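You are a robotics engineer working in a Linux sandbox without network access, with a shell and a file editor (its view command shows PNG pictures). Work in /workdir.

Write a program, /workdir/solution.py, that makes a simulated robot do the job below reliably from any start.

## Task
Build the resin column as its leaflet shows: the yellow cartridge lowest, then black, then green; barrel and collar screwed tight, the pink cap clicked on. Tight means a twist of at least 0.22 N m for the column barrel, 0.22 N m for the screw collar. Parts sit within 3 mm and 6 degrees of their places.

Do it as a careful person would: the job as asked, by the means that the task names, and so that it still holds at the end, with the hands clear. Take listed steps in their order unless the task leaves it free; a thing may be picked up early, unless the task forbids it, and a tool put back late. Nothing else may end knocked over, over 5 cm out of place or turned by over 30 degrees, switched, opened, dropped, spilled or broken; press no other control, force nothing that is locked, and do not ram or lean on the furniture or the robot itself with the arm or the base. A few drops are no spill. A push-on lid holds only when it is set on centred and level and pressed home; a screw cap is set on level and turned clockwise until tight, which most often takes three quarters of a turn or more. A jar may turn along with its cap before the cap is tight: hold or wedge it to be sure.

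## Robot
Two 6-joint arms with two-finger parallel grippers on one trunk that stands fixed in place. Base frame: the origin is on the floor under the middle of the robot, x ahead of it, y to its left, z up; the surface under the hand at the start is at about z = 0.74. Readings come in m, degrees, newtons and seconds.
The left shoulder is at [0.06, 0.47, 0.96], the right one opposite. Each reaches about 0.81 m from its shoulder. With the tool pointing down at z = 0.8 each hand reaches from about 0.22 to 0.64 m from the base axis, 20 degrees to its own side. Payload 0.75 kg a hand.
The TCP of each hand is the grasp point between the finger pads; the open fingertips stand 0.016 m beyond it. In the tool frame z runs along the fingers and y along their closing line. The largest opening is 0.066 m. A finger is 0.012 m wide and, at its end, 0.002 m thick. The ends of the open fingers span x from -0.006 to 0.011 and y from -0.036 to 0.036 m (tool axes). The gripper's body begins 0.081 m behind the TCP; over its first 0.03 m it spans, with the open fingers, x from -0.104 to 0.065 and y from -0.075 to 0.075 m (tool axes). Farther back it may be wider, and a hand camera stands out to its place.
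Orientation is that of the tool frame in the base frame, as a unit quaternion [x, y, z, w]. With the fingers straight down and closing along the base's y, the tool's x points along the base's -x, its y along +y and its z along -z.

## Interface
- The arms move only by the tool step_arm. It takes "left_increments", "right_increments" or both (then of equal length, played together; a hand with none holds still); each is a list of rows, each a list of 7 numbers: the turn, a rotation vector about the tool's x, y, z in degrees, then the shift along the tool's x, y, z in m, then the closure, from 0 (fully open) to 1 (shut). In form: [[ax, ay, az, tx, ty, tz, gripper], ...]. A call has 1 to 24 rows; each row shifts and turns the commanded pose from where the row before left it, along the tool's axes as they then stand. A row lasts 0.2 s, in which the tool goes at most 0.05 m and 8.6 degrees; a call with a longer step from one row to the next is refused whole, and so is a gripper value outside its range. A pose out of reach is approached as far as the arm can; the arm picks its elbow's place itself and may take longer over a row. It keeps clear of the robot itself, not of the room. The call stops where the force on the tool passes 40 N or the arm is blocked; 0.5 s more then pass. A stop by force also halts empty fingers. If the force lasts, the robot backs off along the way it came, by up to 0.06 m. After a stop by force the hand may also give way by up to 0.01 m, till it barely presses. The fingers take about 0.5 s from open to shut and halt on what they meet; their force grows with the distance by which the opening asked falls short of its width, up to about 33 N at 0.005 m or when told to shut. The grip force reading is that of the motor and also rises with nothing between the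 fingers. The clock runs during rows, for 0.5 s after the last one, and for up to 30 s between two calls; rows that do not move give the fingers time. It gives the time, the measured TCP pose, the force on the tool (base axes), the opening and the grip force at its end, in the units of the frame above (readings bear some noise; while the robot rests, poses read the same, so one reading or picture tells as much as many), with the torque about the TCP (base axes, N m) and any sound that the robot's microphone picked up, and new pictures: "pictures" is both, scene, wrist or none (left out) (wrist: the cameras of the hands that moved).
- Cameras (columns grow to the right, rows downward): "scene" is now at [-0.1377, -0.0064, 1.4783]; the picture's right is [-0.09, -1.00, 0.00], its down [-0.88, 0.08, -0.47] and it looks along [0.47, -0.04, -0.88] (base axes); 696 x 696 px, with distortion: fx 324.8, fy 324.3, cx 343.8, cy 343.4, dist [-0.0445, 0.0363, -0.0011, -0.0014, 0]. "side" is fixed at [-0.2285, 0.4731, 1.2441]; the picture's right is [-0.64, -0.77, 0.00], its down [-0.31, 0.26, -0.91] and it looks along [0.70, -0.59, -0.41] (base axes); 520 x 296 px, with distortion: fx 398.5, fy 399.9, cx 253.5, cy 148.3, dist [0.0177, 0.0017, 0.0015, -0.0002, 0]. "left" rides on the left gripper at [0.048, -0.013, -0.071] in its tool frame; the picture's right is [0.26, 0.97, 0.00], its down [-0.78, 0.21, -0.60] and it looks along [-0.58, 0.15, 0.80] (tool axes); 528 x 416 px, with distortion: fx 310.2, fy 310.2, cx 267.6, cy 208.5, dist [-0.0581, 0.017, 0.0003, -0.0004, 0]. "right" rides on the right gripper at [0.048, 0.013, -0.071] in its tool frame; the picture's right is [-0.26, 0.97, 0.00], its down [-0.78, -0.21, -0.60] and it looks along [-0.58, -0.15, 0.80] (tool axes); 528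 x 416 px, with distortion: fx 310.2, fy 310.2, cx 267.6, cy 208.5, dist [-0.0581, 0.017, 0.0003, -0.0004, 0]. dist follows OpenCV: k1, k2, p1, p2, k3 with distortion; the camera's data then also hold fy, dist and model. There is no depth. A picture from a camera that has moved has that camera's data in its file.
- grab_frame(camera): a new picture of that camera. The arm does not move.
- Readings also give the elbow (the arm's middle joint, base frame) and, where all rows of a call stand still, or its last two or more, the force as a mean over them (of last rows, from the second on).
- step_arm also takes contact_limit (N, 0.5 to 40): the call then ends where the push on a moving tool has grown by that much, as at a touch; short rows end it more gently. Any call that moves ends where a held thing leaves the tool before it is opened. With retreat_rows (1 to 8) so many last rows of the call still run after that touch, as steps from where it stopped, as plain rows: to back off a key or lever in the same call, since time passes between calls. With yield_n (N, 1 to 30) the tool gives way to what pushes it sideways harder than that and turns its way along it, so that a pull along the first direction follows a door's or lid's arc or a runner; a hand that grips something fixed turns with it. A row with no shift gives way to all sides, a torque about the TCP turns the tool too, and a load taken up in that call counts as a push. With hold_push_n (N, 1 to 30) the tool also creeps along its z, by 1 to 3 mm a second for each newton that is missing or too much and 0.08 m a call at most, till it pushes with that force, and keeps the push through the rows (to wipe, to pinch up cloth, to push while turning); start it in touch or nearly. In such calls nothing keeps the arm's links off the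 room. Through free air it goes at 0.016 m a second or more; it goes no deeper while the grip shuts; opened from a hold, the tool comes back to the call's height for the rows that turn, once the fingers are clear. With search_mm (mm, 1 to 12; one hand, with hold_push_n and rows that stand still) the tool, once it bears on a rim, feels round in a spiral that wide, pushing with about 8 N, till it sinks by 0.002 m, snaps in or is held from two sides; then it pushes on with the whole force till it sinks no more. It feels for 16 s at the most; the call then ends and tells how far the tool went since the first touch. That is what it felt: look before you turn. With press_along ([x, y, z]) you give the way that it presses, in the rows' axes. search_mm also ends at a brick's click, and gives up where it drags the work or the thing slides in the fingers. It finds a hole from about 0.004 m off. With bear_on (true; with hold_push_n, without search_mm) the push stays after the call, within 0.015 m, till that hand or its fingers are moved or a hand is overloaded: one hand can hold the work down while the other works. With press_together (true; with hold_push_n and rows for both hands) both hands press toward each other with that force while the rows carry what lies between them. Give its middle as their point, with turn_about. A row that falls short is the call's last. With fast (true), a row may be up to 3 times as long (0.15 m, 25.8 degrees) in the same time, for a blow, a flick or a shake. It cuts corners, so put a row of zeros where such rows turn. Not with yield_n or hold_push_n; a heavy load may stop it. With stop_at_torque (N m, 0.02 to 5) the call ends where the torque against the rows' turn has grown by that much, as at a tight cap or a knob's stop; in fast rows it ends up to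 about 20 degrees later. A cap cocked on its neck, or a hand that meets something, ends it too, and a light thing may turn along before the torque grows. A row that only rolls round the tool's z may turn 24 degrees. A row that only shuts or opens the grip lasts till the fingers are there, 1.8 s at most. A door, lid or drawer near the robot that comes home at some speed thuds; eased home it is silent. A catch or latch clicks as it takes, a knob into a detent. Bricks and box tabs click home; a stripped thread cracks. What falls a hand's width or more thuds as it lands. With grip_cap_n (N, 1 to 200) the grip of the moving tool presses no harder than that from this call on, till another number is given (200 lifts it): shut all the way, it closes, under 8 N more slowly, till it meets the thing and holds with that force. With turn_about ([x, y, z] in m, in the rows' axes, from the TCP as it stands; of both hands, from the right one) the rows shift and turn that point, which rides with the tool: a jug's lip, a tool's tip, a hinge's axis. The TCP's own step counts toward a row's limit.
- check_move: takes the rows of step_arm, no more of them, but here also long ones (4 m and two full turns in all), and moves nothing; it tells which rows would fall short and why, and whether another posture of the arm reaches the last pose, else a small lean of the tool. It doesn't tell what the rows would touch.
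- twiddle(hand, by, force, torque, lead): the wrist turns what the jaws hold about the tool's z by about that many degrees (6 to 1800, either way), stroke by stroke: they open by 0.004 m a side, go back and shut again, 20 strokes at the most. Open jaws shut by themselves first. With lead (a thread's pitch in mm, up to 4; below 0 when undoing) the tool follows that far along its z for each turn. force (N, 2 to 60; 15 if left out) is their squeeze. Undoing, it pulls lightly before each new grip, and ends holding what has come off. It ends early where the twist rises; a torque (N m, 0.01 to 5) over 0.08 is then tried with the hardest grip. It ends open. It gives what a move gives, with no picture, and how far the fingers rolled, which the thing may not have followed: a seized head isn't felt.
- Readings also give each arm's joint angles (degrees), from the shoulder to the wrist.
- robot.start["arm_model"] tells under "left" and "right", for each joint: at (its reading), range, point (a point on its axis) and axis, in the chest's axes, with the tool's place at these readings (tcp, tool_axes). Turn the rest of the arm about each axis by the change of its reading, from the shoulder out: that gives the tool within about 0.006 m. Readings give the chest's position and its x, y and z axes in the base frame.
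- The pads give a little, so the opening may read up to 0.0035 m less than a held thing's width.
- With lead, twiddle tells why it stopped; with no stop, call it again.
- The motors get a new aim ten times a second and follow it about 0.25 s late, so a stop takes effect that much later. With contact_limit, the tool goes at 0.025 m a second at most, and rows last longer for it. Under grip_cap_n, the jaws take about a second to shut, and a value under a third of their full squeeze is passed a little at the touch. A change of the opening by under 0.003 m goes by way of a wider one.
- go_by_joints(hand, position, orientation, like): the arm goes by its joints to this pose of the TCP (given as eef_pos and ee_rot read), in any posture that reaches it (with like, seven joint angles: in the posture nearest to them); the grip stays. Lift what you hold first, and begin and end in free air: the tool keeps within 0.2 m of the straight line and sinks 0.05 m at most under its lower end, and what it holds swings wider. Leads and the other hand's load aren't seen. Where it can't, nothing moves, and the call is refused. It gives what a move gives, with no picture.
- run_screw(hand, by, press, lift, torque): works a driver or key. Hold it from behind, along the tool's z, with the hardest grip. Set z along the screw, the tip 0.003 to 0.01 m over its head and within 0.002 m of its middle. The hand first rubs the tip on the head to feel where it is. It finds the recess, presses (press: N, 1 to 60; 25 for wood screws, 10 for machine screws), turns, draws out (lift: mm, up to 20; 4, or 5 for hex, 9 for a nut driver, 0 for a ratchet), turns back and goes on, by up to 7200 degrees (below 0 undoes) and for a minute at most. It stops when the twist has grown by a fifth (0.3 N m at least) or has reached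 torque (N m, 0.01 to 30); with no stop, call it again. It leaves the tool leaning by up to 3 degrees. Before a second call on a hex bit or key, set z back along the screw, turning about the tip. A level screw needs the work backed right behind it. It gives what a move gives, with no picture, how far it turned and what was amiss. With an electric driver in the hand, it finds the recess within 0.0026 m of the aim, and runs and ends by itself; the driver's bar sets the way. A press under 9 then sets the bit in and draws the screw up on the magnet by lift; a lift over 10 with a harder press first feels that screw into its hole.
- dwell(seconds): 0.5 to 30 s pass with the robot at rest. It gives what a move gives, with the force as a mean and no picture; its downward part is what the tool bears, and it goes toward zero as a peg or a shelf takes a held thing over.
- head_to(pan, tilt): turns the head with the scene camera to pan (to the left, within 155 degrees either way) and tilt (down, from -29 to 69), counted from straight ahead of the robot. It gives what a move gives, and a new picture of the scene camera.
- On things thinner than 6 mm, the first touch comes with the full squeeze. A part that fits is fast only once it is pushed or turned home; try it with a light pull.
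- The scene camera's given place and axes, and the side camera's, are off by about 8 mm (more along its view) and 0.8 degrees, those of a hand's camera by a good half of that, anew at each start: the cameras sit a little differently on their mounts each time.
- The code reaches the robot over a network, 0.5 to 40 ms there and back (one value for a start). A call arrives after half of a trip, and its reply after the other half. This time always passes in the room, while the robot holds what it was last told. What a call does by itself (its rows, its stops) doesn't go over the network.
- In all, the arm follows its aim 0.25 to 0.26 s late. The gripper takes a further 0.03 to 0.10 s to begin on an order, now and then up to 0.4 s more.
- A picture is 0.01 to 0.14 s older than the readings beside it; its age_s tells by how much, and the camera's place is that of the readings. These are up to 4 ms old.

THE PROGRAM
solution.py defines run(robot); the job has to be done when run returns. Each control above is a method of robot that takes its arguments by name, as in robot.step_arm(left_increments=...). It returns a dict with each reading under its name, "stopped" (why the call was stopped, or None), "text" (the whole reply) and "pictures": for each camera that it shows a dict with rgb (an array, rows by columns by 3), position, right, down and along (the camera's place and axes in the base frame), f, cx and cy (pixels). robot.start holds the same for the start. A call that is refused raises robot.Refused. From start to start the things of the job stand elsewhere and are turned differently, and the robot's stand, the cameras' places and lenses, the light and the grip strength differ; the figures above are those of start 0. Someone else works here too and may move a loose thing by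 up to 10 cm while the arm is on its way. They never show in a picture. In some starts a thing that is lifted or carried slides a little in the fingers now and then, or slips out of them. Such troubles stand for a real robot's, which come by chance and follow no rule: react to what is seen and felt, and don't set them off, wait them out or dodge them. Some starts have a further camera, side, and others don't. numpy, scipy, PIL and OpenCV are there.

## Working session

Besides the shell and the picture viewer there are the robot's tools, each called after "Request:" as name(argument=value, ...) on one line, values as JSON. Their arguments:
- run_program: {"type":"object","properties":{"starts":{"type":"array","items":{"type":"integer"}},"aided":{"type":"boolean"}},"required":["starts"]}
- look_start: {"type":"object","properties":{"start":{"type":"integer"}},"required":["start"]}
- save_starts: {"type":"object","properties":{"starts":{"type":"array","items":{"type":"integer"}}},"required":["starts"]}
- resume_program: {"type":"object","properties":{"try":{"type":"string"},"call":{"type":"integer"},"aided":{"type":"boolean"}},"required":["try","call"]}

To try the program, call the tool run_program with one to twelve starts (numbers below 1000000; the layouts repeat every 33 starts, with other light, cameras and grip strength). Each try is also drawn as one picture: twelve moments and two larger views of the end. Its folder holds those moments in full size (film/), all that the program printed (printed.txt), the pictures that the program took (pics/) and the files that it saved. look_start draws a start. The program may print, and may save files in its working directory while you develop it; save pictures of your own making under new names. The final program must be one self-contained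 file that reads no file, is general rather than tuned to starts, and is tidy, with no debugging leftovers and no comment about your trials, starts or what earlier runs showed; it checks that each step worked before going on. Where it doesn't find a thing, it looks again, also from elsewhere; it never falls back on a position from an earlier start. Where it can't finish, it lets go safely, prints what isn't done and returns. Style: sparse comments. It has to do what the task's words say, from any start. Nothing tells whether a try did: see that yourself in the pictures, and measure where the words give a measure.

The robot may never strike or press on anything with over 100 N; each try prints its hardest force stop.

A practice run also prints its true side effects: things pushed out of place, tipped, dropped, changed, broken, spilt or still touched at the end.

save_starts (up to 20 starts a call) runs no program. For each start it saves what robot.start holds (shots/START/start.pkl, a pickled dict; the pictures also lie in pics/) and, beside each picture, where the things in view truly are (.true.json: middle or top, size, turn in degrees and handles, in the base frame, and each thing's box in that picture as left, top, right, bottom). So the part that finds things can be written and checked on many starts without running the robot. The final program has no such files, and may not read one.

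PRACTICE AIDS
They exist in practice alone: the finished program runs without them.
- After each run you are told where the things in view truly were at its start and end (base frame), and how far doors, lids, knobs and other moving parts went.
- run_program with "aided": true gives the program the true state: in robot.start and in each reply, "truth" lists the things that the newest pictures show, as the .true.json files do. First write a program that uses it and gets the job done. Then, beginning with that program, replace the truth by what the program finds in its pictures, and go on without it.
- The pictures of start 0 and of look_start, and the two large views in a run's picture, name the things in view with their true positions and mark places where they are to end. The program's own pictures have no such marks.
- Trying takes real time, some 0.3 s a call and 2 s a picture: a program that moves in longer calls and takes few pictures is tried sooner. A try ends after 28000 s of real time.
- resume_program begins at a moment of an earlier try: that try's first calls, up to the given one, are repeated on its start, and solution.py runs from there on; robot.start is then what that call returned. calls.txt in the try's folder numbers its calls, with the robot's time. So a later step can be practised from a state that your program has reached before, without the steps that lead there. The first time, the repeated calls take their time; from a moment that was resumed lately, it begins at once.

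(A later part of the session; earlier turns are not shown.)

```bash
cd /workdir; cat src/a_geo.py src/b_shapes.py src/c_vision.py
```

```text
import re
from collections import namedtuple
from functools import cached_property, lru_cache
from itertools import product

import numpy as np
import cv2
from scipy.spatial.transform import Rotation

# Lengths are in mm; poses are 4 x 4 matrices in the base frame.
SHOULDER = {'left': np.array([60., 470, 960]), 'right': np.array([60., -470, 960])}
UPPER, FORE, HAND = 305.9, 300.0, 199.7
FLANGE = np.array([[0, 0, 1], [0, 1, 0], [-1, 0, 0.]])
UP = np.array([0, 0, 1.])


def unit(v):
    v = np.asarray(v, float)
    return v / (np.linalg.norm(v, axis=-1, keepdims=True) + 1e-12)


def rot(degrees):
    return cv2.Rodrigues(np.radians(np.asarray(degrees, float)))[0]


def frame(p=(0, 0, 0), R=None):
    T = np.eye(4)
    T[:3, 3] = p
    if R is not None:
        T[:3, :3] = R
    return T


def upright(z, azimuth=0):
    return frame([0, 0, z], rot([0, 0, azimuth]))


def inv(T):
    return frame(-T[:3, :3].T @ T[:3, 3], T[:3, :3].T)


def put(T, points):
    return np.asarray(points, float) @ T[:3, :3].T + T[:3, 3]


def step(x):
    return frame(x[:3], rot(x[3:6]))


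def unstep(T):
    return np.r_[T[:3, 3], Rotation.from_matrix(T[:3, :3]).as_rotvec(degrees=True)]


def span(A, B):
    """The distance and the angle between two poses."""
    return np.linalg.norm(unstep(inv(A) @ B).reshape(2, 3), axis=1)


def lean(azimuth, tilt):
    """Tool axes: the fingers point down and lean towards the azimuth, closing level."""
    return rot([0, 0, azimuth]) @ rot([0, 180 - tilt, 0])


def tilt_of(T):
    return np.degrees(np.arccos(np.clip(T[2, 2], -1, 1)))


def levelled(T):
    """T turned about its own z till its y is level."""
    return T @ upright(0, np.degrees(np.arctan2(-T[2, 1], -T[2, 0])) if tilt_of(T) > 3 else
                       -np.degrees(np.arctan2(T[1, 0], T[0, 0])))


def forward(hand, q):
    R = rot([0, 0, q[0]]) @ rot([0, q[1], 0])
    p = SHOULDER[hand] + R[:, 2] * UPPER
    R = R @ rot([0, q[2] - 90, 0])
    p = p + R[:, 0] * FORE
    R = R @ rot([q[3], 0, 0]) @ rot([0, q[4], 0])
    return frame(p + R[:, 0] * HAND, R @ rot([q[5], 0, 0]) @ FLANGE)


def bearing(hand, point):
    d = point - SHOULDER[hand]
    return np.degrees(np.arctan2(d[1], d[0]))


def stretch(hand, T):
    return np.linalg.norm(T[:3, 3] - HAND * T[:3, 2] - SHOULDER[hand])


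def inverse(hand, T):
    w = T[:3, 3] - HAND * T[:3, 2] - SHOULDER[hand]
    elbow = np.arccos(np.clip((w @ w - UPPER ** 2 - FORE ** 2) / (2 * UPPER * FORE), -1, 1))
    pitch = np.arctan2(np.hypot(w[0], w[1]), w[2])
    pitch -= np.arctan2(FORE * np.sin(elbow), UPPER + FORE * np.cos(elbow))
    q = np.degrees([np.arctan2(w[1], w[0]), pitch, elbow])
    M = (rot([0, 0, q[0]]) @ rot([0, q[1] + q[2] - 90, 0])).T @ T[:3, :3] @ FLANGE.T
    wrist = [np.arctan2(M[1, 0], -M[2, 0]), np.arccos(np.clip(M[0, 0], -1, 1)), np.arctan2(M[0, 1], M[0, 2])]
    return np.r_[q, np.degrees(wrist)]


def blend(A, B, s):
    turn = unstep(inv(A) @ B)[3:]
    return frame(A[:3, 3] + s * (B[:3, 3] - A[:3, 3]), A[:3, :3] @ rot(s * turn))


def circle(r, z, n):
    a = (np.arange(n) + .5) * 2 * np.pi / n
    return np.c_[r * np.cos(a), r * np.sin(a), np.full(n, z)], np.c_[-np.sin(a), np.cos(a), np.zeros(n)]


def line(a, b, n):
    a, b = np.array(a, float), np.array(b, float)
    return a + (np.arange(n)[:, None] + .5) / n * (b - a), np.tile(unit(b - a), (n, 1))


def joined(pieces):
    return [np.concatenate(column) for column in zip(*pieces)]


class Shape:
    """A turned part on the origin, axis up.

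    Tubes and glass are (bore, radius, bottom, top), rings are visible edges (radius, height) and walls are
    visible flanks (radius, bottom, top). Marks tell its ends apart: (lighter ring, darker ring, log contrast).
    """

    def __init__(self, tubes, rings, walls=(), glass=(), marks=()):
        self.tubes, self.rings, self.walls, self.marks = tubes, rings, walls, marks
        self.bulk = [*tubes, *glass]
        self.radius = max(t[1] for t in self.bulk)
        self.height = max(t[3] for t in self.bulk)
        self.middle = self.height / 2 * UP
        self.edges = joined([circle(r, z, int(np.clip(3 * r, 20, 60))) for r, z in rings])

    @classmethod
    def stack(cls, layers):
        """One shape made of (shape, height) layers."""
        return cls([(a, b, low + z, top + z) for s, z in layers for a, b, low, top in s.tubes],
                   [(r, level + z) for s, z in layers for r, level in s.rings],
                   [(r, low + z, top + z) for s, z in layers for r, low, top in s.walls])

    def turned(self, T, degrees):
        """The pose T, turned about the shape's middle."""
        return T @ frame(self.middle, rot(degrees)) @ frame(-self.middle)

    def hides(self, points, eye, skin=.35):
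        hidden = np.zeros(len(points), bool)
        d = eye - points
        dz = np.where(abs(d[:, 2]) < 1e-6, 1e-6, d[:, 2])
        a = (d[:, :2] ** 2).sum(1) + 1e-9
        b = (points[:, :2] * d[:, :2]).sum(1)
        c = (points[:, :2] ** 2).sum(1)
        for bore, radius, bottom, top in self.tubes:
            ends = (np.array([[bottom + skin], [top - skin]]) - points[:, 2]) / dz
            t0, t1 = np.maximum(ends.min(0), 0), np.minimum(ends.max(0), 1)
            t = np.stack([np.minimum(np.maximum(-b / a, t0), t1), t0, t1])
            r2 = a * t * t + 2 * b * t + c
            inside = r2.max(0) > ((bore + skin) ** 2 if bore else -1)
            hidden |= (t1 > t0) & (r2[0] < (radius - skin) ** 2) & inside
        return hidden

    @cached_property
    def skin(self):
        """Points on the solid surface, and their normals."""
        pieces = []
        for bore, radius, bottom, top in self.tubes:
            for r, (z, side) in product(np.linspace(bore, radius, 4)[1:3], ((top, 1), (bottom, -1))):
                pieces.append((circle(r, z, 10)[0], np.tile(side * UP, (10, 1))))
            for z in np.linspace(bottom, top, int(top - bottom) // 7 + 2)[1:-1]:
                pieces.append((circle(radius, z, 20)[0], circle(1, 0, 20)[0]))
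        return joined(pieces)

    @cached_property
    def rims(self):
        return np.concatenate([circle(t[1], z, 20)[0] for t in self.bulk for z in t[2:]])

    def outline(self, eye):
        pieces = [self.edges]
        for r, bottom, top in self.walls:
            spread = np.arccos(r / max(r, np.hypot(eye[0], eye[1])))
            for a in np.arctan2(eye[1], eye[0]) + np.array([-spread, spread]):
                x, y = r * np.cos(a), r * np.sin(a)
                pieces.append(line([x, y, bottom], [x, y, top], int(np.clip((top - bottom) / 2.5, 3, 24))))
        points, tangents = joined(pieces)
        seen = ~self.hides(points, eye)
        return points[seen], tangents[seen]


class Foot(Shape):
    def outline(self, eye):
        pieces = [Shape.outline(self, eye)]
        for quarter in range(4):
            R = rot([0, 0, 90 * quarter])
            e = eye @ R
            if e[0] < PLATE - 5:
                x, z = PLATE - FILLET, PLATE_TOP - FILLET
                d = unit([e[0] - x, 0, e[2] - z])
                points, tangents = line([x, 5 - x, z], [x, x - 5, z], 16)
                points = (points + FILLET * np.array([d[2], 0, -d[0]])) @ R.T
                seen = ~self.hides(points, eye)
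                pieces.append((points[seen], tangents[seen] @ R.T))
        return joined(pieces)


class Fingers:
    """Both fingers in the tool frame."""

    def __init__(self, opening):
        self.gap = opening / 2

    def outline(self, eye):
        pieces = []
        for side in (-1, 1):
            far = [[-1.65 - .354 * d, side * (self.gap + .097 * d), TIP - d] for d in (2, 45)]
            near = [[8.18 + .202 * d, side * (self.gap + 1.8 + .433 * d), TIP - d] for d in (2, 32)]
            end = [[x, side * self.gap, TIP] for x in (0, 6.7)]
            pieces += [line(*far, 25), line(*near, 25), line(*end, 8)]
        return joined(pieces)

    def hides(self, points, eye, margin=1.5):
        hidden = np.zeros(len(points), bool)
        for side in (-1, 1):
            normals = np.array([[0, 0, 1], [-1, 0, .354], [1, 0, .202], [0, -side, -.097], [0, side, .433]])
            limits = np.array([0, 1.65, 8.18, -self.gap, self.gap + 1.8]) + margin
            room = limits - (points - [0, 0, TIP]) @ normals.T
            rate = (eye - points) @ normals.T
            t = room / np.where(abs(rate) < 1e-9, 1e-9, rate)
            hidden |= np.where(rate < 0, t, 0).max(1).clip(0) < np.where(rate >= 0, t, 1).min(1).clip(None, 1)
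        return hidden


TIP = 16.65
PLATE, PLATE_TOP, FILLET = 55, 16, 3
RIM, SOCKET = 58, 46
TABLE, BOARD = 740, 8

FOOT = Foot([(20.45, 24.5, SOCKET, RIM), (20.45, 25, SOCKET, RIM - .5), (0, 25, 0, SOCKET)],
            [(20.45, RIM), (25, RIM - .5), (25, PLATE_TOP)], [(25, 24, 56)])
PEDESTAL = Shape([*FOOT.tubes, (0, PLATE + 4, 0, PLATE_TOP)], FOOT.rings)


def disc(radius, height, bore=0):
    rings = [(radius, height), (radius, 0)] + ([(bore, height), (bore, 0)] if bore else [])
    return Shape([(bore, radius, 0, height)], rings)


CARTRIDGE = Shape([(0, 16, 1.2, 28.8), (0, 14.8, 0, 30)],
                  [(12.8, 30), (14.8, 30), (16, 28.8), (16, 1.2), (14.8, 0), (12.8, 0)], [(16, 3, 27)])
SHAPES = {
    'large frit': disc(20, 4),
    'seal ring': disc(20, 3, 12.5),
    'column barrel': Shape([(20, 23, 88, 91)],
                           [(20, 106), (16.5, 106), (20, 91), (23, 91), (20, 88), (23, 88), (20, 0), (16.5, 0)],
                           [(20, 5, 80)], glass=[(16.5, 20, 0, 106)]),
    'yellow cartridge': CARTRIDGE,
    'black cartridge': CARTRIDGE,
    'green cartridge': CARTRIDGE,
    'small frit': disc(16, 4),
    'column head': Shape([(0, 16, 0, 10), (0, 20, 10, 13), (0, 6.35, 13, 33), (0, 3, 33, 41)],
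                         [(20, 13), (20, 10), (16, 0), (6.35, 33), (6.35, 13), (2.8, 41)], [(6.35, 15, 31)]),
    'screw collar': Shape([(8, 25, 16, 20), (20.5, 25, 0, 16)], [(25, 20), (8, 20), (8, 16), (25, 0), (20.5, 0)], [(25, 2, 18)]),
    'luer cap': Shape([(0, 6.4, 8, 15), (3.3, 6.3, 0, 8), (0, 5.6, 8, 16)],
                      [(5.6, 16), (6.4, 15.1), (6.2, 0), (3.3, 0)], [(6.35, 2, 14)],
                      marks=[((4.8, 0), (1.5, 0), .3), ((6.4, 11), (6.4, 8.8), .12), ((6.4, 6.6), (6.4, 8.8), .12)]),
}


# Middle and half range of red over green, blue over both, and lightness: logarithms, against the board's grey.
PAINTS = {
    'white': ([.04, -.08, .4], [.07, .065, 1.1]), 'clear': ([.01, -.04, .55], [.11, .1, .7]),
    'cream': ([.09, -.26, .5], [.08, .08, .8]),
    'red': ([.8, -.55, -.2], [.4, .27, 1]), 'pink': ([1, -.05, -.1], [.7, .27, 1.3]),
    'yellow': ([.18, -1.2, -.2], [.22, .75, 1.2]), 'green': ([-.6, -.08, -.5], [.45, .25, 1.1]),
    'blue': ([-.15, .8, -.5], [.27, .5, 1.3]), 'black': ([.02, -.04, -1.5], [.18, .24, .95]),
}
Match = namedtuple('Match', 'score pose')


def best(matches):
    return max(matches, key=lambda match: match.score, default=Match(0, None))


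def slopes(rgb, blur):
    """The products xx, xy and yy of the colour gradient, so scaled that faint edges count too."""
    soft = cv2.GaussianBlur(rgb, (0, 0), blur)
    gx, gy = cv2.Sobel(soft, -1, 1, 0) / 8, cv2.Sobel(soft, -1, 0, 1) / 8
    products = np.stack([(gx * gx).mean(2), (gx * gy).mean(2), (gy * gy).mean(2)])
    return products / (products[0] + products[2] + 4)


class Picture:
    def __init__(self, data, arm=None):
        self.rgb = np.ascontiguousarray(data['rgb'], np.float32)
        self.focal = np.array([data['f'], data.get('fy', data['f'])])
        self.centre = np.array([data['cx'], data['cy']])
        self.dist = np.array(data.get('dist', [0] * 5), float)
        self.size = np.array(self.rgb.shape[1::-1])
        axes = np.array([data['right'], data['down'], data['along']], float).T
        self.given = frame(1000 * np.array(data['position']), Rotation.from_matrix(axes).as_matrix())
        self.arm = arm
        if arm:
            self.q, self.mount, self.fingers = arm.q.copy(), arm.mount, Fingers(arm.opening)
            self.load = arm.held and (arm.held.shape, arm.grasp.copy())

    @cached_property
    def pose(self):
        return self.arm.true(self.q) @ self.mount if self.arm else self.given

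    def pixels(self, points):
        """Pixels of points in the camera's frame, and which of them lie in the picture."""
        xy = points[..., :2] / np.maximum(points[..., 2:], 1)
        x, y = xy[..., 0], xy[..., 1]
        k1, k2, p1, p2, k3 = self.dist
        r2 = x * x + y * y
        k = 1 + r2 * (k1 + r2 * (k2 + r2 * k3))
        bent = np.stack([x * k + 2 * p1 * x * y + p2 * (r2 + 2 * x * x),
                         y * k + 2 * p2 * x * y + p1 * (r2 + 2 * y * y)], -1)
        uv = bent * self.focal + self.centre
        return uv, (points[..., 2] > 15) & (r2 < 3) & ((uv > 3) & (uv < self.size - 4)).all(-1)

    def sample(self, uv, image=None):
        uv = uv.astype(np.float32)
        return cv2.remap(self.rgb if image is None else image, uv[..., 0], uv[..., 1], cv2.INTER_LINEAR,
                         borderMode=cv2.BORDER_REPLICATE)

    @cached_property
    def tones(self):
        r, g, b = np.log((cv2.GaussianBlur(self.rgb, (0, 0), .8) + 6) / (self.arm.grey + 6)).transpose(2, 0, 1)
        return np.dstack([r - g, b - (r + g) / 2, (r + g + b) / 3]).astype(np.float32)

    def painted(self, uv, paint):
        middle, half = np.float32(PAINTS[paint])
        return np.exp(-np.square(np.square((self.sample(uv, self.tones) - middle) / half)).sum(-1))

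    def shows(self, points, shape=None, others=()):
        """Pixels of points in the camera's frame, and which of them nothing hides."""
        uv, ok = self.pixels(points)
        ok[ok] = ~self.screened(points[ok], shape)
        for other, T in others:
            back = inv(T) @ self.pose
            ok[ok] = ~other.hides(put(back, points[ok]), back[:3, 3], -.5)
        return uv, ok

    def screened(self, points, shape=None):
        """Which points of the camera's frame lie behind the fingers or behind what they hold."""
        if not self.arm or isinstance(shape, Fingers):
            return np.zeros(len(points), bool)
        hidden = self.fingers.hides(put(self.mount, points), self.mount[:3, 3])
        if self.load and self.load[0] is not shape:
            back = inv(self.load[1]) @ self.mount
            hidden |= self.load[0].hides(put(back, points), back[:3, 3], -1.5)
        return hidden

    def trace(self, shape, C, others=()):
        """The outline of a shape whose pose in the camera's frame is C: points, pixels and normals."""
        points, tangents = shape.outline(inv(C)[:3, 3])
        uv, ok = self.shows(put(C, points), shape, others)
        along = unit(self.pixels(put(C, points + .1 * tangents))[0] - uv)
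        return points[ok], uv[ok], along[ok, ::-1] * [-1, 1]

    def edges(self, uv, normals, band):
        """Offset of the best colour edge across each outline point, and how clear and parallel that edge is."""
        k = np.arange(-band - 1.5, band + 1.6, .5)
        comb = uv[:, None] + k[:, None] * normals[:, None]
        before, middle, after = (self.sample(comb + s * (normals[:, ::-1] * [-1, 1])[:, None]) for s in (-1.4, 0, 1.4))
        strip = (before + middle + after) / 3
        slope = (strip[:, 4:] - strip[:, :-4] + strip[:, 3:-1] - strip[:, 1:-3]) / 2
        g, k = np.sqrt((slope ** 2).mean(2)), k[3:-3]
        peak = (g[:, 1:-1] >= g[:, :-2]) & (g[:, 1:-1] > g[:, 2:])
        merit = peak * np.sqrt(g[:, 1:-1]) * np.exp(-(k / band) ** 2)
        i, rows = merit.argmax(1), np.arange(len(uv))
        a, b, c = g[rows, i], g[rows, i + 1], g[rows, i + 2]
        askew = ((after - before)[rows, i + 3] ** 2).mean(1)
        sure = np.clip(b / 10, 0, 1) * (merit.max(1) > 0) * b * b / (b * b + askew + 1e-6)
        return k[i] + (.25 * (a - c) / np.minimum(a - 2 * b + c, -1e-6)).clip(-.5, .5), sure

    def evidence(self, shape, C, band, others=()):
        """Normal equations for a small step of the shape in its own frame, and each edge's agreement."""
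        points, uv, normals = self.trace(shape, C, others)
        if len(points) < 6:
            return np.zeros((6, 6)), np.zeros(6), np.zeros(0)
        offset, sure = self.edges(uv, normals, band)
        seen = put(C, points)
        across = normals * self.focal / seen[:, 2:]
        pull = np.c_[across, -(across * seen[:, :2]).sum(1) / seen[:, 2]] @ C[:3, :3]
        J = np.c_[pull, np.radians(np.cross(points, pull))]
        weight = sure ** 2 / (1 + (4 * offset / band) ** 2) / max(1, band / 2) ** 2
        return J.T @ (weight[:, None] * J), J.T @ (weight * offset), sure * np.exp(-(offset / 1.5) ** 2)

    def shift(self, shape, C, reach, others=()):
        """C moved across the view to where its outline best meets edges, within reach pixels."""
        _, uv, normals = self.trace(shape, C, others)
        if len(uv) < 6:
            return C
        padded = np.pad(slopes(self.rgb, 1.3), ((0, 0), (reach, reach), (reach, reach)))
        n = 2 * reach + 1
        score = np.zeros((n, n))
        for (x, y), (a, b) in zip(uv.round().astype(int), normals):
            xx, xy, yy = padded[:, y:y + n, x:x + n]
            score += (a * a - .3) * xx + 2 * a * b * xy + (b * b - .3) * yy
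        best = np.array(np.unravel_index(score.argmax(), score.shape))[::-1] - reach
        depth = put(C, [0, 0, getattr(shape, 'height', 0) / 2])[2]
        return frame(np.r_[best / self.focal * depth, 0]) @ C


def fit(shape, views, T, spread, bands=(6, 3, 2), others=(), prior=None, camera=None):
    """Fits a pose to the edges in the pictures. Spread is the prior's, in the shape's frame; with a camera pose
    given, T is in that frame of reference."""
    prior = T if prior is None else prior
    stiffness = np.diag(1 / np.asarray(spread, float) ** 2)
    for band in np.repeat(bands, 2):
        H, g, agreement = stiffness.copy(), stiffness @ unstep(inv(T) @ prior), []
        for picture in views:
            h, b, a = picture.evidence(shape, inv(picture.pose if camera is None else camera) @ T, band, others)
            H, g = H + h, g + b
            agreement += list(a)
        T = T @ step(np.linalg.solve(H, g))
    return Match(sum(agreement) / (len(agreement) + 5), T)
```

```bash
cd /workdir; cat src/d_arm.py src/e_calib.py src/f_plan.py
```

```text
MOUNT = {'left': [48, -13, -71, -31.2, -23.96, 72.36], 'right': [48, 13, -71, -25.68, -33.37, 100.8]}
JOINT_LOW, JOINT_HIGH = np.array([-170, -85, 10, -165, -100, -168]), np.array([170, 80, 150, 165, 118, 168])
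MAX_STRETCH = 594
FRICTION = np.array([.13, .7, .33, .15, .17, .12])  # degrees by which a sliding joint trails its aim
STIFFNESS = np.array([92, 265, 227, 70, 165, 9.3])  # N m a radian
FULL_OPENING = 66.


class Setback(Exception):
    """A step went wrong and may be tried again."""


class Missing(Exception):
    """The job cannot go on."""


def sag(q):
    forearm = np.cos(np.radians(q[1] + q[2] - 90))
    hand = np.cos(np.radians(q[1] + q[2] - 90 + q[4] * np.cos(np.radians(q[3]))))
    return np.array([0, .43 * np.sin(np.radians(q[1])) + .8 * forearm + .2 * hand,
                     .42 * forearm + .3 * hand, 0, .15 * hand, 0])


class Arm:
    """One arm. q are its joints as read; the true tool and camera follow from the calibrated offsets."""

    def __init__(self, robot, name):
        self.robot, self.name, self.side = robot, name, np.sign(SHOULDER[name][1])
        self.errors = np.zeros(12)
        self.held = self.grasp = self.grey = None
        self.closure, self.latched = 0., False
        self.take(robot.start)

    @property
    def mount(self):
        return step(MOUNT[self.name]) @ step(self.errors[6:])

    @property
    def pose(self):
        return self.true(self.q)

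    @property
    def gripping(self):
        return -4.5 < self.opening - self.held.width < (10 if self.held.stubby else 3.5)

    def true(self, q):
        return forward(self.name, q + self.errors[:6])

    def joints(self, T):
        return inverse(self.name, T) - self.errors[:6]

    def take(self, reply):
        self.reply = reply
        axes = Rotation.from_quat(reply[self.name + '_ee_rot']).as_matrix()
        self.q = inverse(self.name, frame(1000 * np.array(reply[self.name + '_eef_pos']), axes))
        self.opening = 1000 * reply[self.name + '_opening']
        self.roll_torque = axes[:, 2] @ reply[self.name + '_wrist_torque']
        for sound in re.findall(r'\b(snap|click|pop)\b', reply['text']):
            self.latched = sound != 'pop'

    def anchor(self):
        """Gives the arm an absolute aim, so that the steps that follow can be counted from it."""
        T, self.target = forward(self.name, self.q - sag(self.q)), self.q
        position, quaternion = (T[:3, 3] / 1000).round(4), Rotation.from_matrix(T[:3, :3]).as_quat().round(3)
        self.aim = frame(1000 * position, Rotation.from_quat(quaternion).as_matrix())
        self.take(self.robot.go_by_joints(hand=self.name, position=position.tolist(), orientation=quaternion.tolist(),
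                                          like=self.reply[self.name + '_joint angles']))

    def jacobian(self, q, point):
        """Motion of a point of the tool frame (mm) and of the tool's axes (degrees) for a degree of each joint."""
        T = self.true(q)
        moved = [self.true(q + d) for d in np.eye(6) / 100]
        return 100 * np.array([np.r_[put(B, point) - put(T, point), T[:3, :3] @ unstep(inv(T) @ B)[3:]] for B in moved]).T

    def strain(self, q, point, push, twist=0):
        """Joint leads that press a point down with push (N) and twist it clockwise (N m)."""
        J = self.jacobian(q, point)
        return -np.degrees((np.degrees(J[2]) / 1000 * push + J[5] * twist) / STIFFNESS)

    def send(self, rows, look=False, **options):
        for i in range(0, len(rows), 24):
            pictures = 'wrist' if look and i + 24 >= len(rows) else 'none'
            batch = [row + [self.closure] for row in rows[i:i + 24]]
            self.take(self.robot.step_arm(**{self.name + '_increments': batch}, pictures=pictures, **options))
            if self.reply['stopped']:
                why = self.reply['stopped']
                self.anchor()
                raise Setback(why)
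        return Picture(self.reply['pictures'][self.name], self) if look else None

    def play(self, targets, look=False, **options):
        """Aims the joints at each target in turn, with the sag allowed for; may return a picture."""
        rows, self.target = [], targets[-1]
        for q in targets:
            B = forward(self.name, q - sag(q))
            for left in range(int(max(span(self.aim, B) / [48, 8.3])) + 1, 0, -1):
                x = unstep(inv(self.aim) @ blend(self.aim, B, 1 / left))
                turn, shift = x[3:].round(2), (x[:3] / 1000).round(4)  # the robot's own resolution
                rows.append([*turn.tolist(), *shift.tolist()])
                self.aim = self.aim @ step(np.r_[1000 * shift, turn])
        return self.send(rows, look, **options)

    def follow(self, poses, look=False, push=0, **options):
        """Goes through the poses, one a row, leading each joint by its friction."""
        path = np.array([self.q] + [self.joints(T) for T in poses])
        lead, targets = np.zeros(6), []
        for q, change in zip(path[1:], np.diff(path, axis=0)):
            lead = np.where(abs(change) > .02, np.sign(change) * FRICTION, lead)
            extra = self.strain(q, [0, 0, TIP], push) if push else 0
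            targets += [q - change + .8 * lead + extra] * (not targets) + [q + lead + extra]
        return self.play(targets + targets[-1:] + [path[-1]], look, **options)

    def go(self, *waypoints, speed=120, look=False, **options):
        poses, A = [], self.pose
        for B in waypoints:
            n = int(max(*span(A, B) * [1, 4], 4 * abs(self.joints(A) - self.joints(B))[5]) / speed * 5) + 2
            poses += self.way(A, B, [s * (.5 + s * (1.5 - s)) for s in np.arange(1, n + 1) / n])
            A = B
        picture = self.follow(poses, look, **options)
        if (span(self.pose, poses[-1]) > [25, 12]).any():
            self.anchor()
            raise Setback('the %s arm falls short' % self.name)
        return picture

    def way(self, A, B, shares):
        """Poses on the straight line from A to B, turning the way round that the wrist can."""
        a, b = self.joints(A), self.joints(B)
        return [self.within(frame(blend(A, B, s)[:3, 3], self.true(a + s * (b - a))[:3, :3])) for s in shares]

    def within(self, T):
        """T, or a pose near it that the arm can take."""
        w = T[:3, 3] - HAND * T[:3, 2] - SHOULDER[self.name]
        excess = np.linalg.norm(w) - MAX_STRETCH - 4
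        q = self.joints(frame(-max(excess, 0) * unit(w * [1, 1, 0])) @ T)
        return self.true(q.clip(JOINT_LOW - 1, JOINT_HIGH + 1))

    def settle(self, point, goal, level=.5, height=.8, tries=10):
        """Nudges the big joints till a point of the tool frame is at the goal."""
        trim = np.zeros(3)
        for attempt in range(tries):
            miss = goal - put(self.pose, point)
            if np.hypot(miss[0], miss[1]) < level * (1 + attempt / tries) and abs(miss[2]) < height:
                return True
            J = self.jacobian(self.q, point)[:3, :3]
            turn = np.linalg.solve(J, miss)
            needed = np.linalg.norm(J * turn / [[level], [level], [height]], axis=0) > .6
            trim = .7 * trim + .3 * turn * needed * (attempt > 0)
            lead = (np.sign(turn) * FRICTION[:3] + trim) * needed
            target = np.r_[self.q[:3] + turn, self.target[3:]]
            self.play([target + np.r_[lead, 0, 0, 0]] * 2 + [target])
        return False

    def wait(self, rows=1, look=False, **options):
        return self.send([[0.] * 6] * rows, look, **options)

    def spread(self, opening=FULL_OPENING):
        """Sets the opening that the fingers take during the next rows."""
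        self.closure = float(np.clip(1 - opening / FULL_OPENING, 0, 1))

    def open(self, opening=FULL_OPENING, look=False):
        self.spread(opening)
        return self.wait(2, look)

    def shut(self, force, look=False):
        self.closure = 1.
        return self.wait(2, look, grip_cap_n=force)

    def let_go(self):
        part, self.held = self.held, None
        part.pose, part.sure = self.pose @ self.grasp, False
        self.open(part.opening)
        self.go(self.within(frame(35 * UP) @ self.pose), speed=70)
        self.spread()


ERROR_SPREAD = np.array([1, .7, .7, 2, 1, 1.5, 3, 3, 7, .5, .5, .5])
VIEW_NOISE = np.diag([.15, .15, .15, .08, .08, .08]) ** 2


class Calibration:
    """Joint offsets, camera mounts and the foot's pose, from all sightings of the foot and the fingers."""

    def __init__(self, arms, foot):
        self.arms, self.guess = arms, foot
        self.place = np.zeros(4)
        self.sightings = []

    @property
    def foot(self):
        return self.guess @ step([*self.place[:3], 0, 0, self.place[3]])

    def expected(self, arm, q):
        return inv(arm.mount) if q is None else inv(arm.true(q) @ arm.mount) @ self.foot

    def count(self, arm, fingers=False):
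        return sum(by is arm and (q is None) == fingers for by, q, *_ in self.sightings)

    def add(self, picture, shape, reach):
        """Adds a sighting of the foot or of the fingers, looking for them within reach pixels."""
        q = None if isinstance(shape, Fingers) else picture.q
        depths, bands = ((-14, 0, 14), (24, 12, 6, 3, 2)) if q is None else ((0,), (10, 5, 3, 2))
        guesses = [picture.shift(shape, frame(z * UP) @ self.expected(picture.arm, q), reach) for z in depths]
        agreement, C = best(fit(shape, [picture], C, [4, 4, 4, 1.5, 1.5, 1.5], bands, camera=np.eye(4)) for C in guesses)
        H, g, edges = picture.evidence(shape, C, 2)
        if agreement > .5 and edges.sum() > 30:
            soften = np.linalg.inv(np.eye(6) + H @ VIEW_NOISE)
            self.sightings.append((picture.arm, q, C, soften @ H, soften @ g))
            while (surprise := self.solve()).max() > 120:
                del self.sightings[surprise.argmax()]

    def solve(self):
        """Fits all unknowns; tells for each sighting how badly it disagrees."""
        def assign(x):
            self.place = x[24:]
            for i, arm in enumerate(self.arms):
                arm.errors = x[12 * i:12 * i + 12]

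        def misfits(x):
            assign(x)
            return np.array([unstep(inv(C) @ self.expected(arm, q)) for arm, q, C, _, _ in self.sightings])

        x = np.concatenate([arm.errors for arm in self.arms] + [self.place])
        stiffness = 1 / np.r_[ERROR_SPREAD, ERROR_SPREAD, 20, 20, 8, 3] ** 2
        for _ in range(2):
            now = misfits(x)
            slopes = np.stack([(misfits(x + d) - now) * 100 for d in np.eye(len(x)) / 100], -1)
            H, g = np.diag(stiffness), -stiffness * x
            for (_, _, _, h, b), J, e in zip(self.sightings, slopes, now):
                H, g = H + J.T @ h @ J, g + J.T @ (b - h @ e)
            x = x + np.linalg.solve(H, g)
        return np.array([e @ h @ e for (_, _, _, h, _), e in zip(self.sightings, misfits(x))] + [0])


# Where each part is pinched: height on the part, its width there, depth behind the fingertips, force.
GRIPS = {
    'large frit': (2.3, 40, .5, 12), 'seal ring': (1.8, 40, .5, 12), 'small frit': (2.3, 32, .5, 12),
    'yellow cartridge': (23, 32, 3.5, 15), 'black cartridge': (23, 32, 3.5, 15), 'green cartridge': (23, 32, 3.5, 15),
    'column barrel': (101, 40, 3.5, 20), 'column head': (25, 13, 3.5, 15),
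    'screw collar': (12, 50, 3.5, 20), 'luer cap': (10, 13, 2.5, 15),
}
COLOURS = {
    'large frit': 'cream', 'seal ring': 'red', 'column barrel': 'clear', 'yellow cartridge': 'yellow',
    'black cartridge': 'black', 'green cartridge': 'green', 'small frit': 'cream', 'column head': 'white',
    'screw collar': 'blue', 'luer cap': 'pink',
}
# Height of each part's underside in the finished column, over the foot's underside.
SEATS = {
    'large frit': 46, 'seal ring': 50, 'column barrel': 53, 'yellow cartridge': 53, 'black cartridge': 83,
    'green cartridge': 113, 'small frit': 143, 'column head': 149, 'screw collar': 146.5, 'luer cap': 183,
}
# Height of the underside as the part meets what it goes into or over; the barrel's top for the others.
MOUTHS = {'large frit': RIM, 'seal ring': RIM, 'column barrel': RIM, 'screw collar': 162, 'luer cap': 191}
BARREL_TOP = 159
PITCH, RUN_DOWN = 2, 745  # of the threads: mm a turn, and the degrees that bring a part down on its seat
CHASSIS_FRONT, CHASSIS_TOP = 198, 835

Move = namedtuple('Move', 'cost arm tilt azimuth spot turn sweep')
NO_MOVE = Move(np.inf, *[None] * 6)


class Part:
    def __init__(self, name):
        self.name, self.shape, self.seat = name, SHAPES[name], SEATS[name]
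        self.height, self.width, self.depth, self.force = GRIPS[name]
        self.mouth = MOUTHS.get(name, BARREL_TOP)
        self.paint = COLOURS[name]
        self.thin, self.stubby = self.shape.height < 6, abs(self.shape.height - self.width) < 4
        self.screwed = name in ('column barrel', 'screw collar')
        self.outer = self.screwed or name == 'column head'
        self.pose = None
        self.sure = self.delivered = self.fitted = self.fast = False
        self.turned, self.lost, self.failed_grasps = 0, 0, []

    @property
    def centre(self):
        return put(self.pose, self.shape.middle)

    @property
    def opening(self):
        return min(self.width + 16, FULL_OPENING)

    def doubt(self, arm, T):
        """A cost on grasps like those that have failed."""
        return 60 * sum(by is arm and (span(A, T) < 20).all() for by, A in self.failed_grasps)

    def level(self, more=0):
        """The height of a screwed part's underside after so many more degrees."""
        return self.seat + max(0, RUN_DOWN - self.turned - more) / 360 * PITCH

    def hold(self, azimuth, tilt):
        """The tool's pose in the part's frame."""
        pinch = [3.3 + 3.9 * np.clip(tilt / 20, -1, 1) * self.thin, 0, TIP - self.depth]
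        return frame([0, 0, self.height], lean(azimuth, tilt)) @ frame(-np.array(pinch))


def allowed(q):
    return (q > JOINT_LOW).all() and (q < JOINT_HIGH).all() and abs(q[4]) > 12


@lru_cache
def hand_spheres(opening):
    balls = []
    for side in (-1, 1):
        for d in (1, 5, 11, 20, 32, 46, 62, 80):
            r = .9 + .168 * min(d, 60)
            y = side * (opening / 2 + .097 * d + r)
            balls += [[x, y, TIP - d, r] for x in np.linspace(r - 1.65 - .354 * min(d, 60), 8.18 + .202 * d - r, 3)]
    balls += [[x, y, -102, 22] for x in (-14, 14) for y in (-56, -28, 0, 28, 56)]
    balls += [[x, y, z, 25] for x in (-50, -80) for y in (-9, 9) for z in (-106, -132)]
    balls += [[-96, y, -89, 11] for y in (-20, 0, 20)]
    balls += [[48, y, -73, 19] for y in (-13, 13)] + [[0, 0, z, 40] for z in (-140, -170, -200)]
    return np.array(balls, float)


class Room:
    """What the hands have to keep clear of."""

    def __init__(self, parts, foot=None):
        self.parts = parts
        self.foot = self.board = foot
        self.rails = np.zeros((0, 3))

    @property
    def axis(self):
        return frame(self.foot[:3, 3])

    def floor(self, points, margin=0):
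        """The height of the table, the board or the foot's plate under the points."""
        board = (abs(put(inv(self.board), points)[..., :2] + [30, 0]) - [135, 270]).max(-1) < margin
        plate = abs(put(inv(self.foot), points)[..., :2]).max(-1) - PLATE < margin
        return self.board[2, 3] + np.where(plate, PLATE_TOP, -BOARD * ~board)

    def off_axis(self, point):
        return np.linalg.norm((point - self.foot[:3, 3])[..., :2], axis=-1)

    def flat(self, T, radius):
        return np.ptp(self.floor(put(T, circle(radius, 0, 12)[0]))) == 0

    def move_foot(self, T):
        self.foot = frame([*T[:2, 3], self.board[2, 3]], rot([0, 0, unstep(T)[5]]))
        for part in self.parts:
            if part.fitted:
                part.pose = self.axis @ upright(part.seat)

    def posts(self, ignore=()):
        """Upright cylinders round everything: x, y, radius, top."""
        x, y, z = self.foot[:3, 3]
        posts = [[x, y, 25, z + RIM], [*put(self.foot, [-35, 0, 0])[:2], 12, z + 36]]
        for part in self.parts:
            if part.pose is not None and part not in ignore:
                points = put(part.pose, part.shape.rims)
                reach = np.hypot(*(points[:, :2] - part.centre[:2]).T).max()
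                posts.append([*part.centre[:2], reach, points[:, 2].max()])
        return np.array(posts)

    def clearance(self, arm, T, balls, posts, strays=()):
        """Gaps from the hand at T to posts and chassis, to the table (strays may be anywhere) and to the leaflet."""
        q = arm.joints(T)
        elbow = SHOULDER[arm.name] + UPPER * (rot([0, 0, q[0]]) @ rot([0, q[1], 0]))[:, 2]
        forearm = np.linspace(T[:3, 3] - HAND * T[:3, 2], elbow, 8)
        points = np.r_[put(T, balls[:, :3]), forearm]
        radii = np.r_[balls[:, 3], np.full(8, 36)]
        aside = np.linalg.norm(points[:, None, :2] - posts[:, :2], axis=2) - posts[:, 2]
        above = points[:, 2:] - posts[:, 3]
        gaps = np.where((aside > 0) & (above > 0), np.hypot(aside, above), np.maximum(aside, above))
        chassis = np.maximum(points[:, 0] - CHASSIS_FRONT, points[:, 2] - CHASSIS_TOP)
        x, y, z = (points - self.board[:3, 3]).T
        off_plate = self.off_axis(points) + radii > 65
        on_rails = (np.linalg.norm(points[:, None, :2] - self.rails[:, :2], axis=2) < self.rails[:, 2] + 10).any(1)
        clutter = np.max([45 * (abs(y) > 285), 10 * (on_rails & (radii > 10)),
                          max([part.shape.height for part in strays] + [0]) * off_plate], 0)
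        table = points[:, 2] - self.floor(points, radii + 1) - clutter
        leaflet = 125 + .4 * z - x
        return [(gap - radii).min() for gap in (np.minimum(gaps.min(1), chassis), table, leaflet)]

    def cost(self, arm, T, opening, posts, lifts=(0, 25)):
        """How awkward it is to work at T; infinite where it cannot be done."""
        raised = [frame(lift * UP) @ T for lift in lifts]
        far = max(stretch(arm.name, A) for A in raised)
        q = arm.joints(T)
        if far > MAX_STRETCH or not allowed(q):
            return np.inf
        balls = hand_spheres(opening)
        things, table, leaflet = np.min([self.clearance(arm, A, balls, posts) for A in raised], 0)
        if things < 3 or table < .3:
            return np.inf
        return (max(0, far - 570) + 2 * max(0, 15 - things) + 1.5 * max(0, -leaflet) + max(0, 35 - abs(q[4]))
                + .1 * abs(q[5]) + .1 * abs(q[3]))

    def roomy(self, arm, T):
        """Whether the arm can take what it holds to T."""
        gaps = self.clearance(arm, T, hand_spheres(arm.held.width), self.posts([arm.held]))
        return stretch(arm.name, T) < MAX_STRETCH + 4 and allowed(arm.joints(T)) and min(gaps[:2]) > 0

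    def route(self, arm, B):
        """Waypoints to B: up, across at the lowest height that is clear, and down."""
        A, balls = arm.pose, hand_spheres(FULL_OPENING)
        if arm.held:
            balls = np.r_[balls, np.pad(put(arm.grasp, arm.held.shape.rims), ((0, 0), (0, 1)))]
        posts = self.posts([arm.held])
        loose = [part for part in self.parts if not (part.fitted or part.turned or part is arm.held)]
        for z in np.arange(max(A[2, 3], B[2, 3]), 1150, 15):
            ends = [arm.within(frame((z - T[2, 3]) * UP) @ T) for T in (A, B)]
            n = int(np.linalg.norm(unstep(inv(A) @ B) * [1, 1, 1, 2, 2, 2]) / 15) + 2
            path = arm.way(*ends, np.linspace(0, 1, n))
            gaps = np.array([self.clearance(arm, T, balls, posts, loose)[:2] for T in path])
            if (gaps.min(0) >= np.minimum(12, gaps[[0, -1]].min(0) - .5)).all() and gaps.min() > 2:
                break
        return [T for T, end in zip(ends, (A, B)) if abs(T[2, 3] - end[2, 3]) > 1] + [B]


class Planner:
    """Chooses the arm and the grasp, and a spot to set a part down where it can't be fitted in one go."""

    def __init__(self, arms, room):
        self.arms, self.room = arms, room

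    def grasp(self, arm, part, pose, tilt, posts):
        """The cheapest azimuth for holding the part at this pose: (cost, azimuth)."""
        options = [(np.inf, 0)]
        for azimuth in range(-180, 180, 15):
            T = pose @ part.hold(azimuth, tilt)
            if T[2, 2] < -.5 and abs(T[2, 1]) < .4:
                cost = self.room.cost(arm, T, part.opening, posts) + 60 * abs(T[2, 1]) + part.doubt(arm, T)
                options.append((cost, azimuth))
        return min(options)

    def fitting(self, arm, part, tilt, posts):
        """The cheapest way to bring the part to the column: (cost, azimuth, degrees to turn from there)."""
        turns = bearing(arm.name, self.room.foot[:3, 3]) + np.arange(60, -61, -10)
        mouth = self.room.axis @ upright(part.mouth)
        costs = [self.room.cost(arm, mouth @ part.hold(turn, tilt), part.opening, posts, (5, 15)) for turn in turns]
        steps = range(4, 12) if part.screwed else [0]
        return min((max(costs[i:i + n + 1]) + (400 / n if n else 0) + .3 * tilt + 2 * max(0, tilt - 30), turns[i], 10 * n)
                   for n in steps for i in range(len(turns) - n))

    def direct(self, part, pose, posts, endings):
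        moves = []
        for (arm, tilt), (cost, turn, sweep) in endings.items():
            if cost < np.inf:
                more, azimuth = self.grasp(arm, part, pose, tilt, posts)
                moves.append(Move(cost + more, arm, tilt, azimuth, None, turn, sweep))
        return min(moves, key=lambda move: move.cost, default=NO_MOVE)

    def spots(self, posts):
        """A few free places on the board, the handiest first."""
        grid = put(self.room.board, [[x, y, 0] for x in range(-135, 70, 15) for y in range(-225, 226, 15)])
        taken = np.array([*posts[:, :3], *self.room.rails, [*self.room.foot[:2, 3], 72]])
        free = (np.linalg.norm(grid[:, None, :2] - taken[:, :2], axis=2) - taken[:, 2]).min(1)
        far = np.max([np.linalg.norm(grid - shoulder, axis=1) for shoulder in SHOULDER.values()], 0)
        chosen = []
        for i in np.argsort(far - 5 * np.minimum(free, 55)):
            if free[i] > 32 and len(chosen) < 4 and all(np.linalg.norm(grid[i] - spot) > 50 for spot in chosen):
                chosen.append(grid[i])
        return chosen

    def relays(self, part, posts, endings, lying):
        tilts = [side * t for side in (1, -1) for t in (range(45, 140, 15) if lying else range(10, 56, 5))]
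        picks = {(arm, t): self.grasp(arm, part, part.pose, t, posts) for arm in self.arms for t in tilts}
        for spot in self.spots(posts):
            for yaw in range(0, 360, 45) if lying else [0]:
                pose = frame(spot)
                if lying:
                    pose = frame(spot + part.shape.radius * UP, rot([0, 0, yaw]) @ rot([0, 90, 0]))
                    pose = pose @ frame(-part.shape.middle)
                    onward = min(self.grasp(arm, part, pose, t, posts)[0] for arm in self.arms for t in (-45, 45))
                else:
                    onward = self.direct(part, pose, posts, endings).cost
                for (arm, tilt), (cost, azimuth) in picks.items():
                    if cost + onward < np.inf:
                        more, turn = self.grasp(arm, part, pose, tilt, posts)
                        yield Move(cost + more + onward + 45, arm, tilt, azimuth, pose, turn, 0)

    def firm_grip(self, arm, part):
        """The azimuth and tilt for the last twist: steep, so that the wrist's roll gives it and feels it."""
        posts, straight = self.room.posts([part]), bearing(arm.name, self.room.foot[:3, 3])
        seat = self.room.axis @ upright(part.seat)
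        return min(product(straight + np.arange(-30, 31, 10), range(0, 50, 5)), key=lambda grip: (
            self.room.cost(arm, seat @ part.hold(*grip), part.opening, posts, (6,))
            + 4 * grip[1] + .5 * abs(grip[0] - straight)))

    def any_pinch(self, part):
        """The arm and tool pose for just getting hold of the part: across it or, if it is stubby, end to end."""
        posts, axis, stubby, options = self.room.posts([part]), part.pose[:3, 2], part.stubby, []
        for arm, azimuth, tilt, cant in product(self.arms, range(-180, 180, 8), range(-45, 51, 5), (-12, 0, 12)):
            R = lean(azimuth, tilt) @ rot([cant, 0, 0])
            askew = np.degrees(np.arcsin(min(1, abs(R[:, 1] @ axis))))
            ends = stubby and askew > 45
            askew = 90 - askew if ends else askew
            point = part.centre if stubby else put(part.pose, part.height * UP)
            point = point + part.width / 3 * UP * stubby * (ends or abs(axis[2]) > .8)
            T = frame(point, R) @ frame([-3.3 - 3 * np.clip(tilt / 20, -1, 1), 0, 1.5 - TIP])
            if askew < 22 + 10 * stubby:
                cost = self.room.cost(arm, T, part.opening - 2, posts) + 2 * askew + abs(cant) + part.doubt(arm, T)
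                options.append((cost, arm, T))
        cost, arm, T = min(options, key=lambda option: option[0])
        return (arm, T) if cost < np.inf else None

    def plan(self, part, tall=False, aside=False):
        """The next move for the part. Tall: as if it were its turn; aside: to a spot in any case."""
        parts = self.room.parts
        posts = self.room.posts(parts[:parts.index(part) + 1] if tall else [part])
        endings = {(arm, t): self.fitting(arm, part, t, posts) for arm in self.arms for t in range(10, 46, 5)}
        if tall:
            posts = np.r_[posts, [[*self.room.foot[:2, 3], 25, self.room.foot[2, 3] + part.mouth]]]
        best = NO_MOVE if aside else self.direct(part, part.pose, posts, endings)
        for lying in (False, True):
            if best.cost > (1e6 if lying else 90):
                best = min([best, *self.relays(part, posts, endings, lying)], key=lambda move: move.cost)
        return best if best.cost < np.inf else None
```

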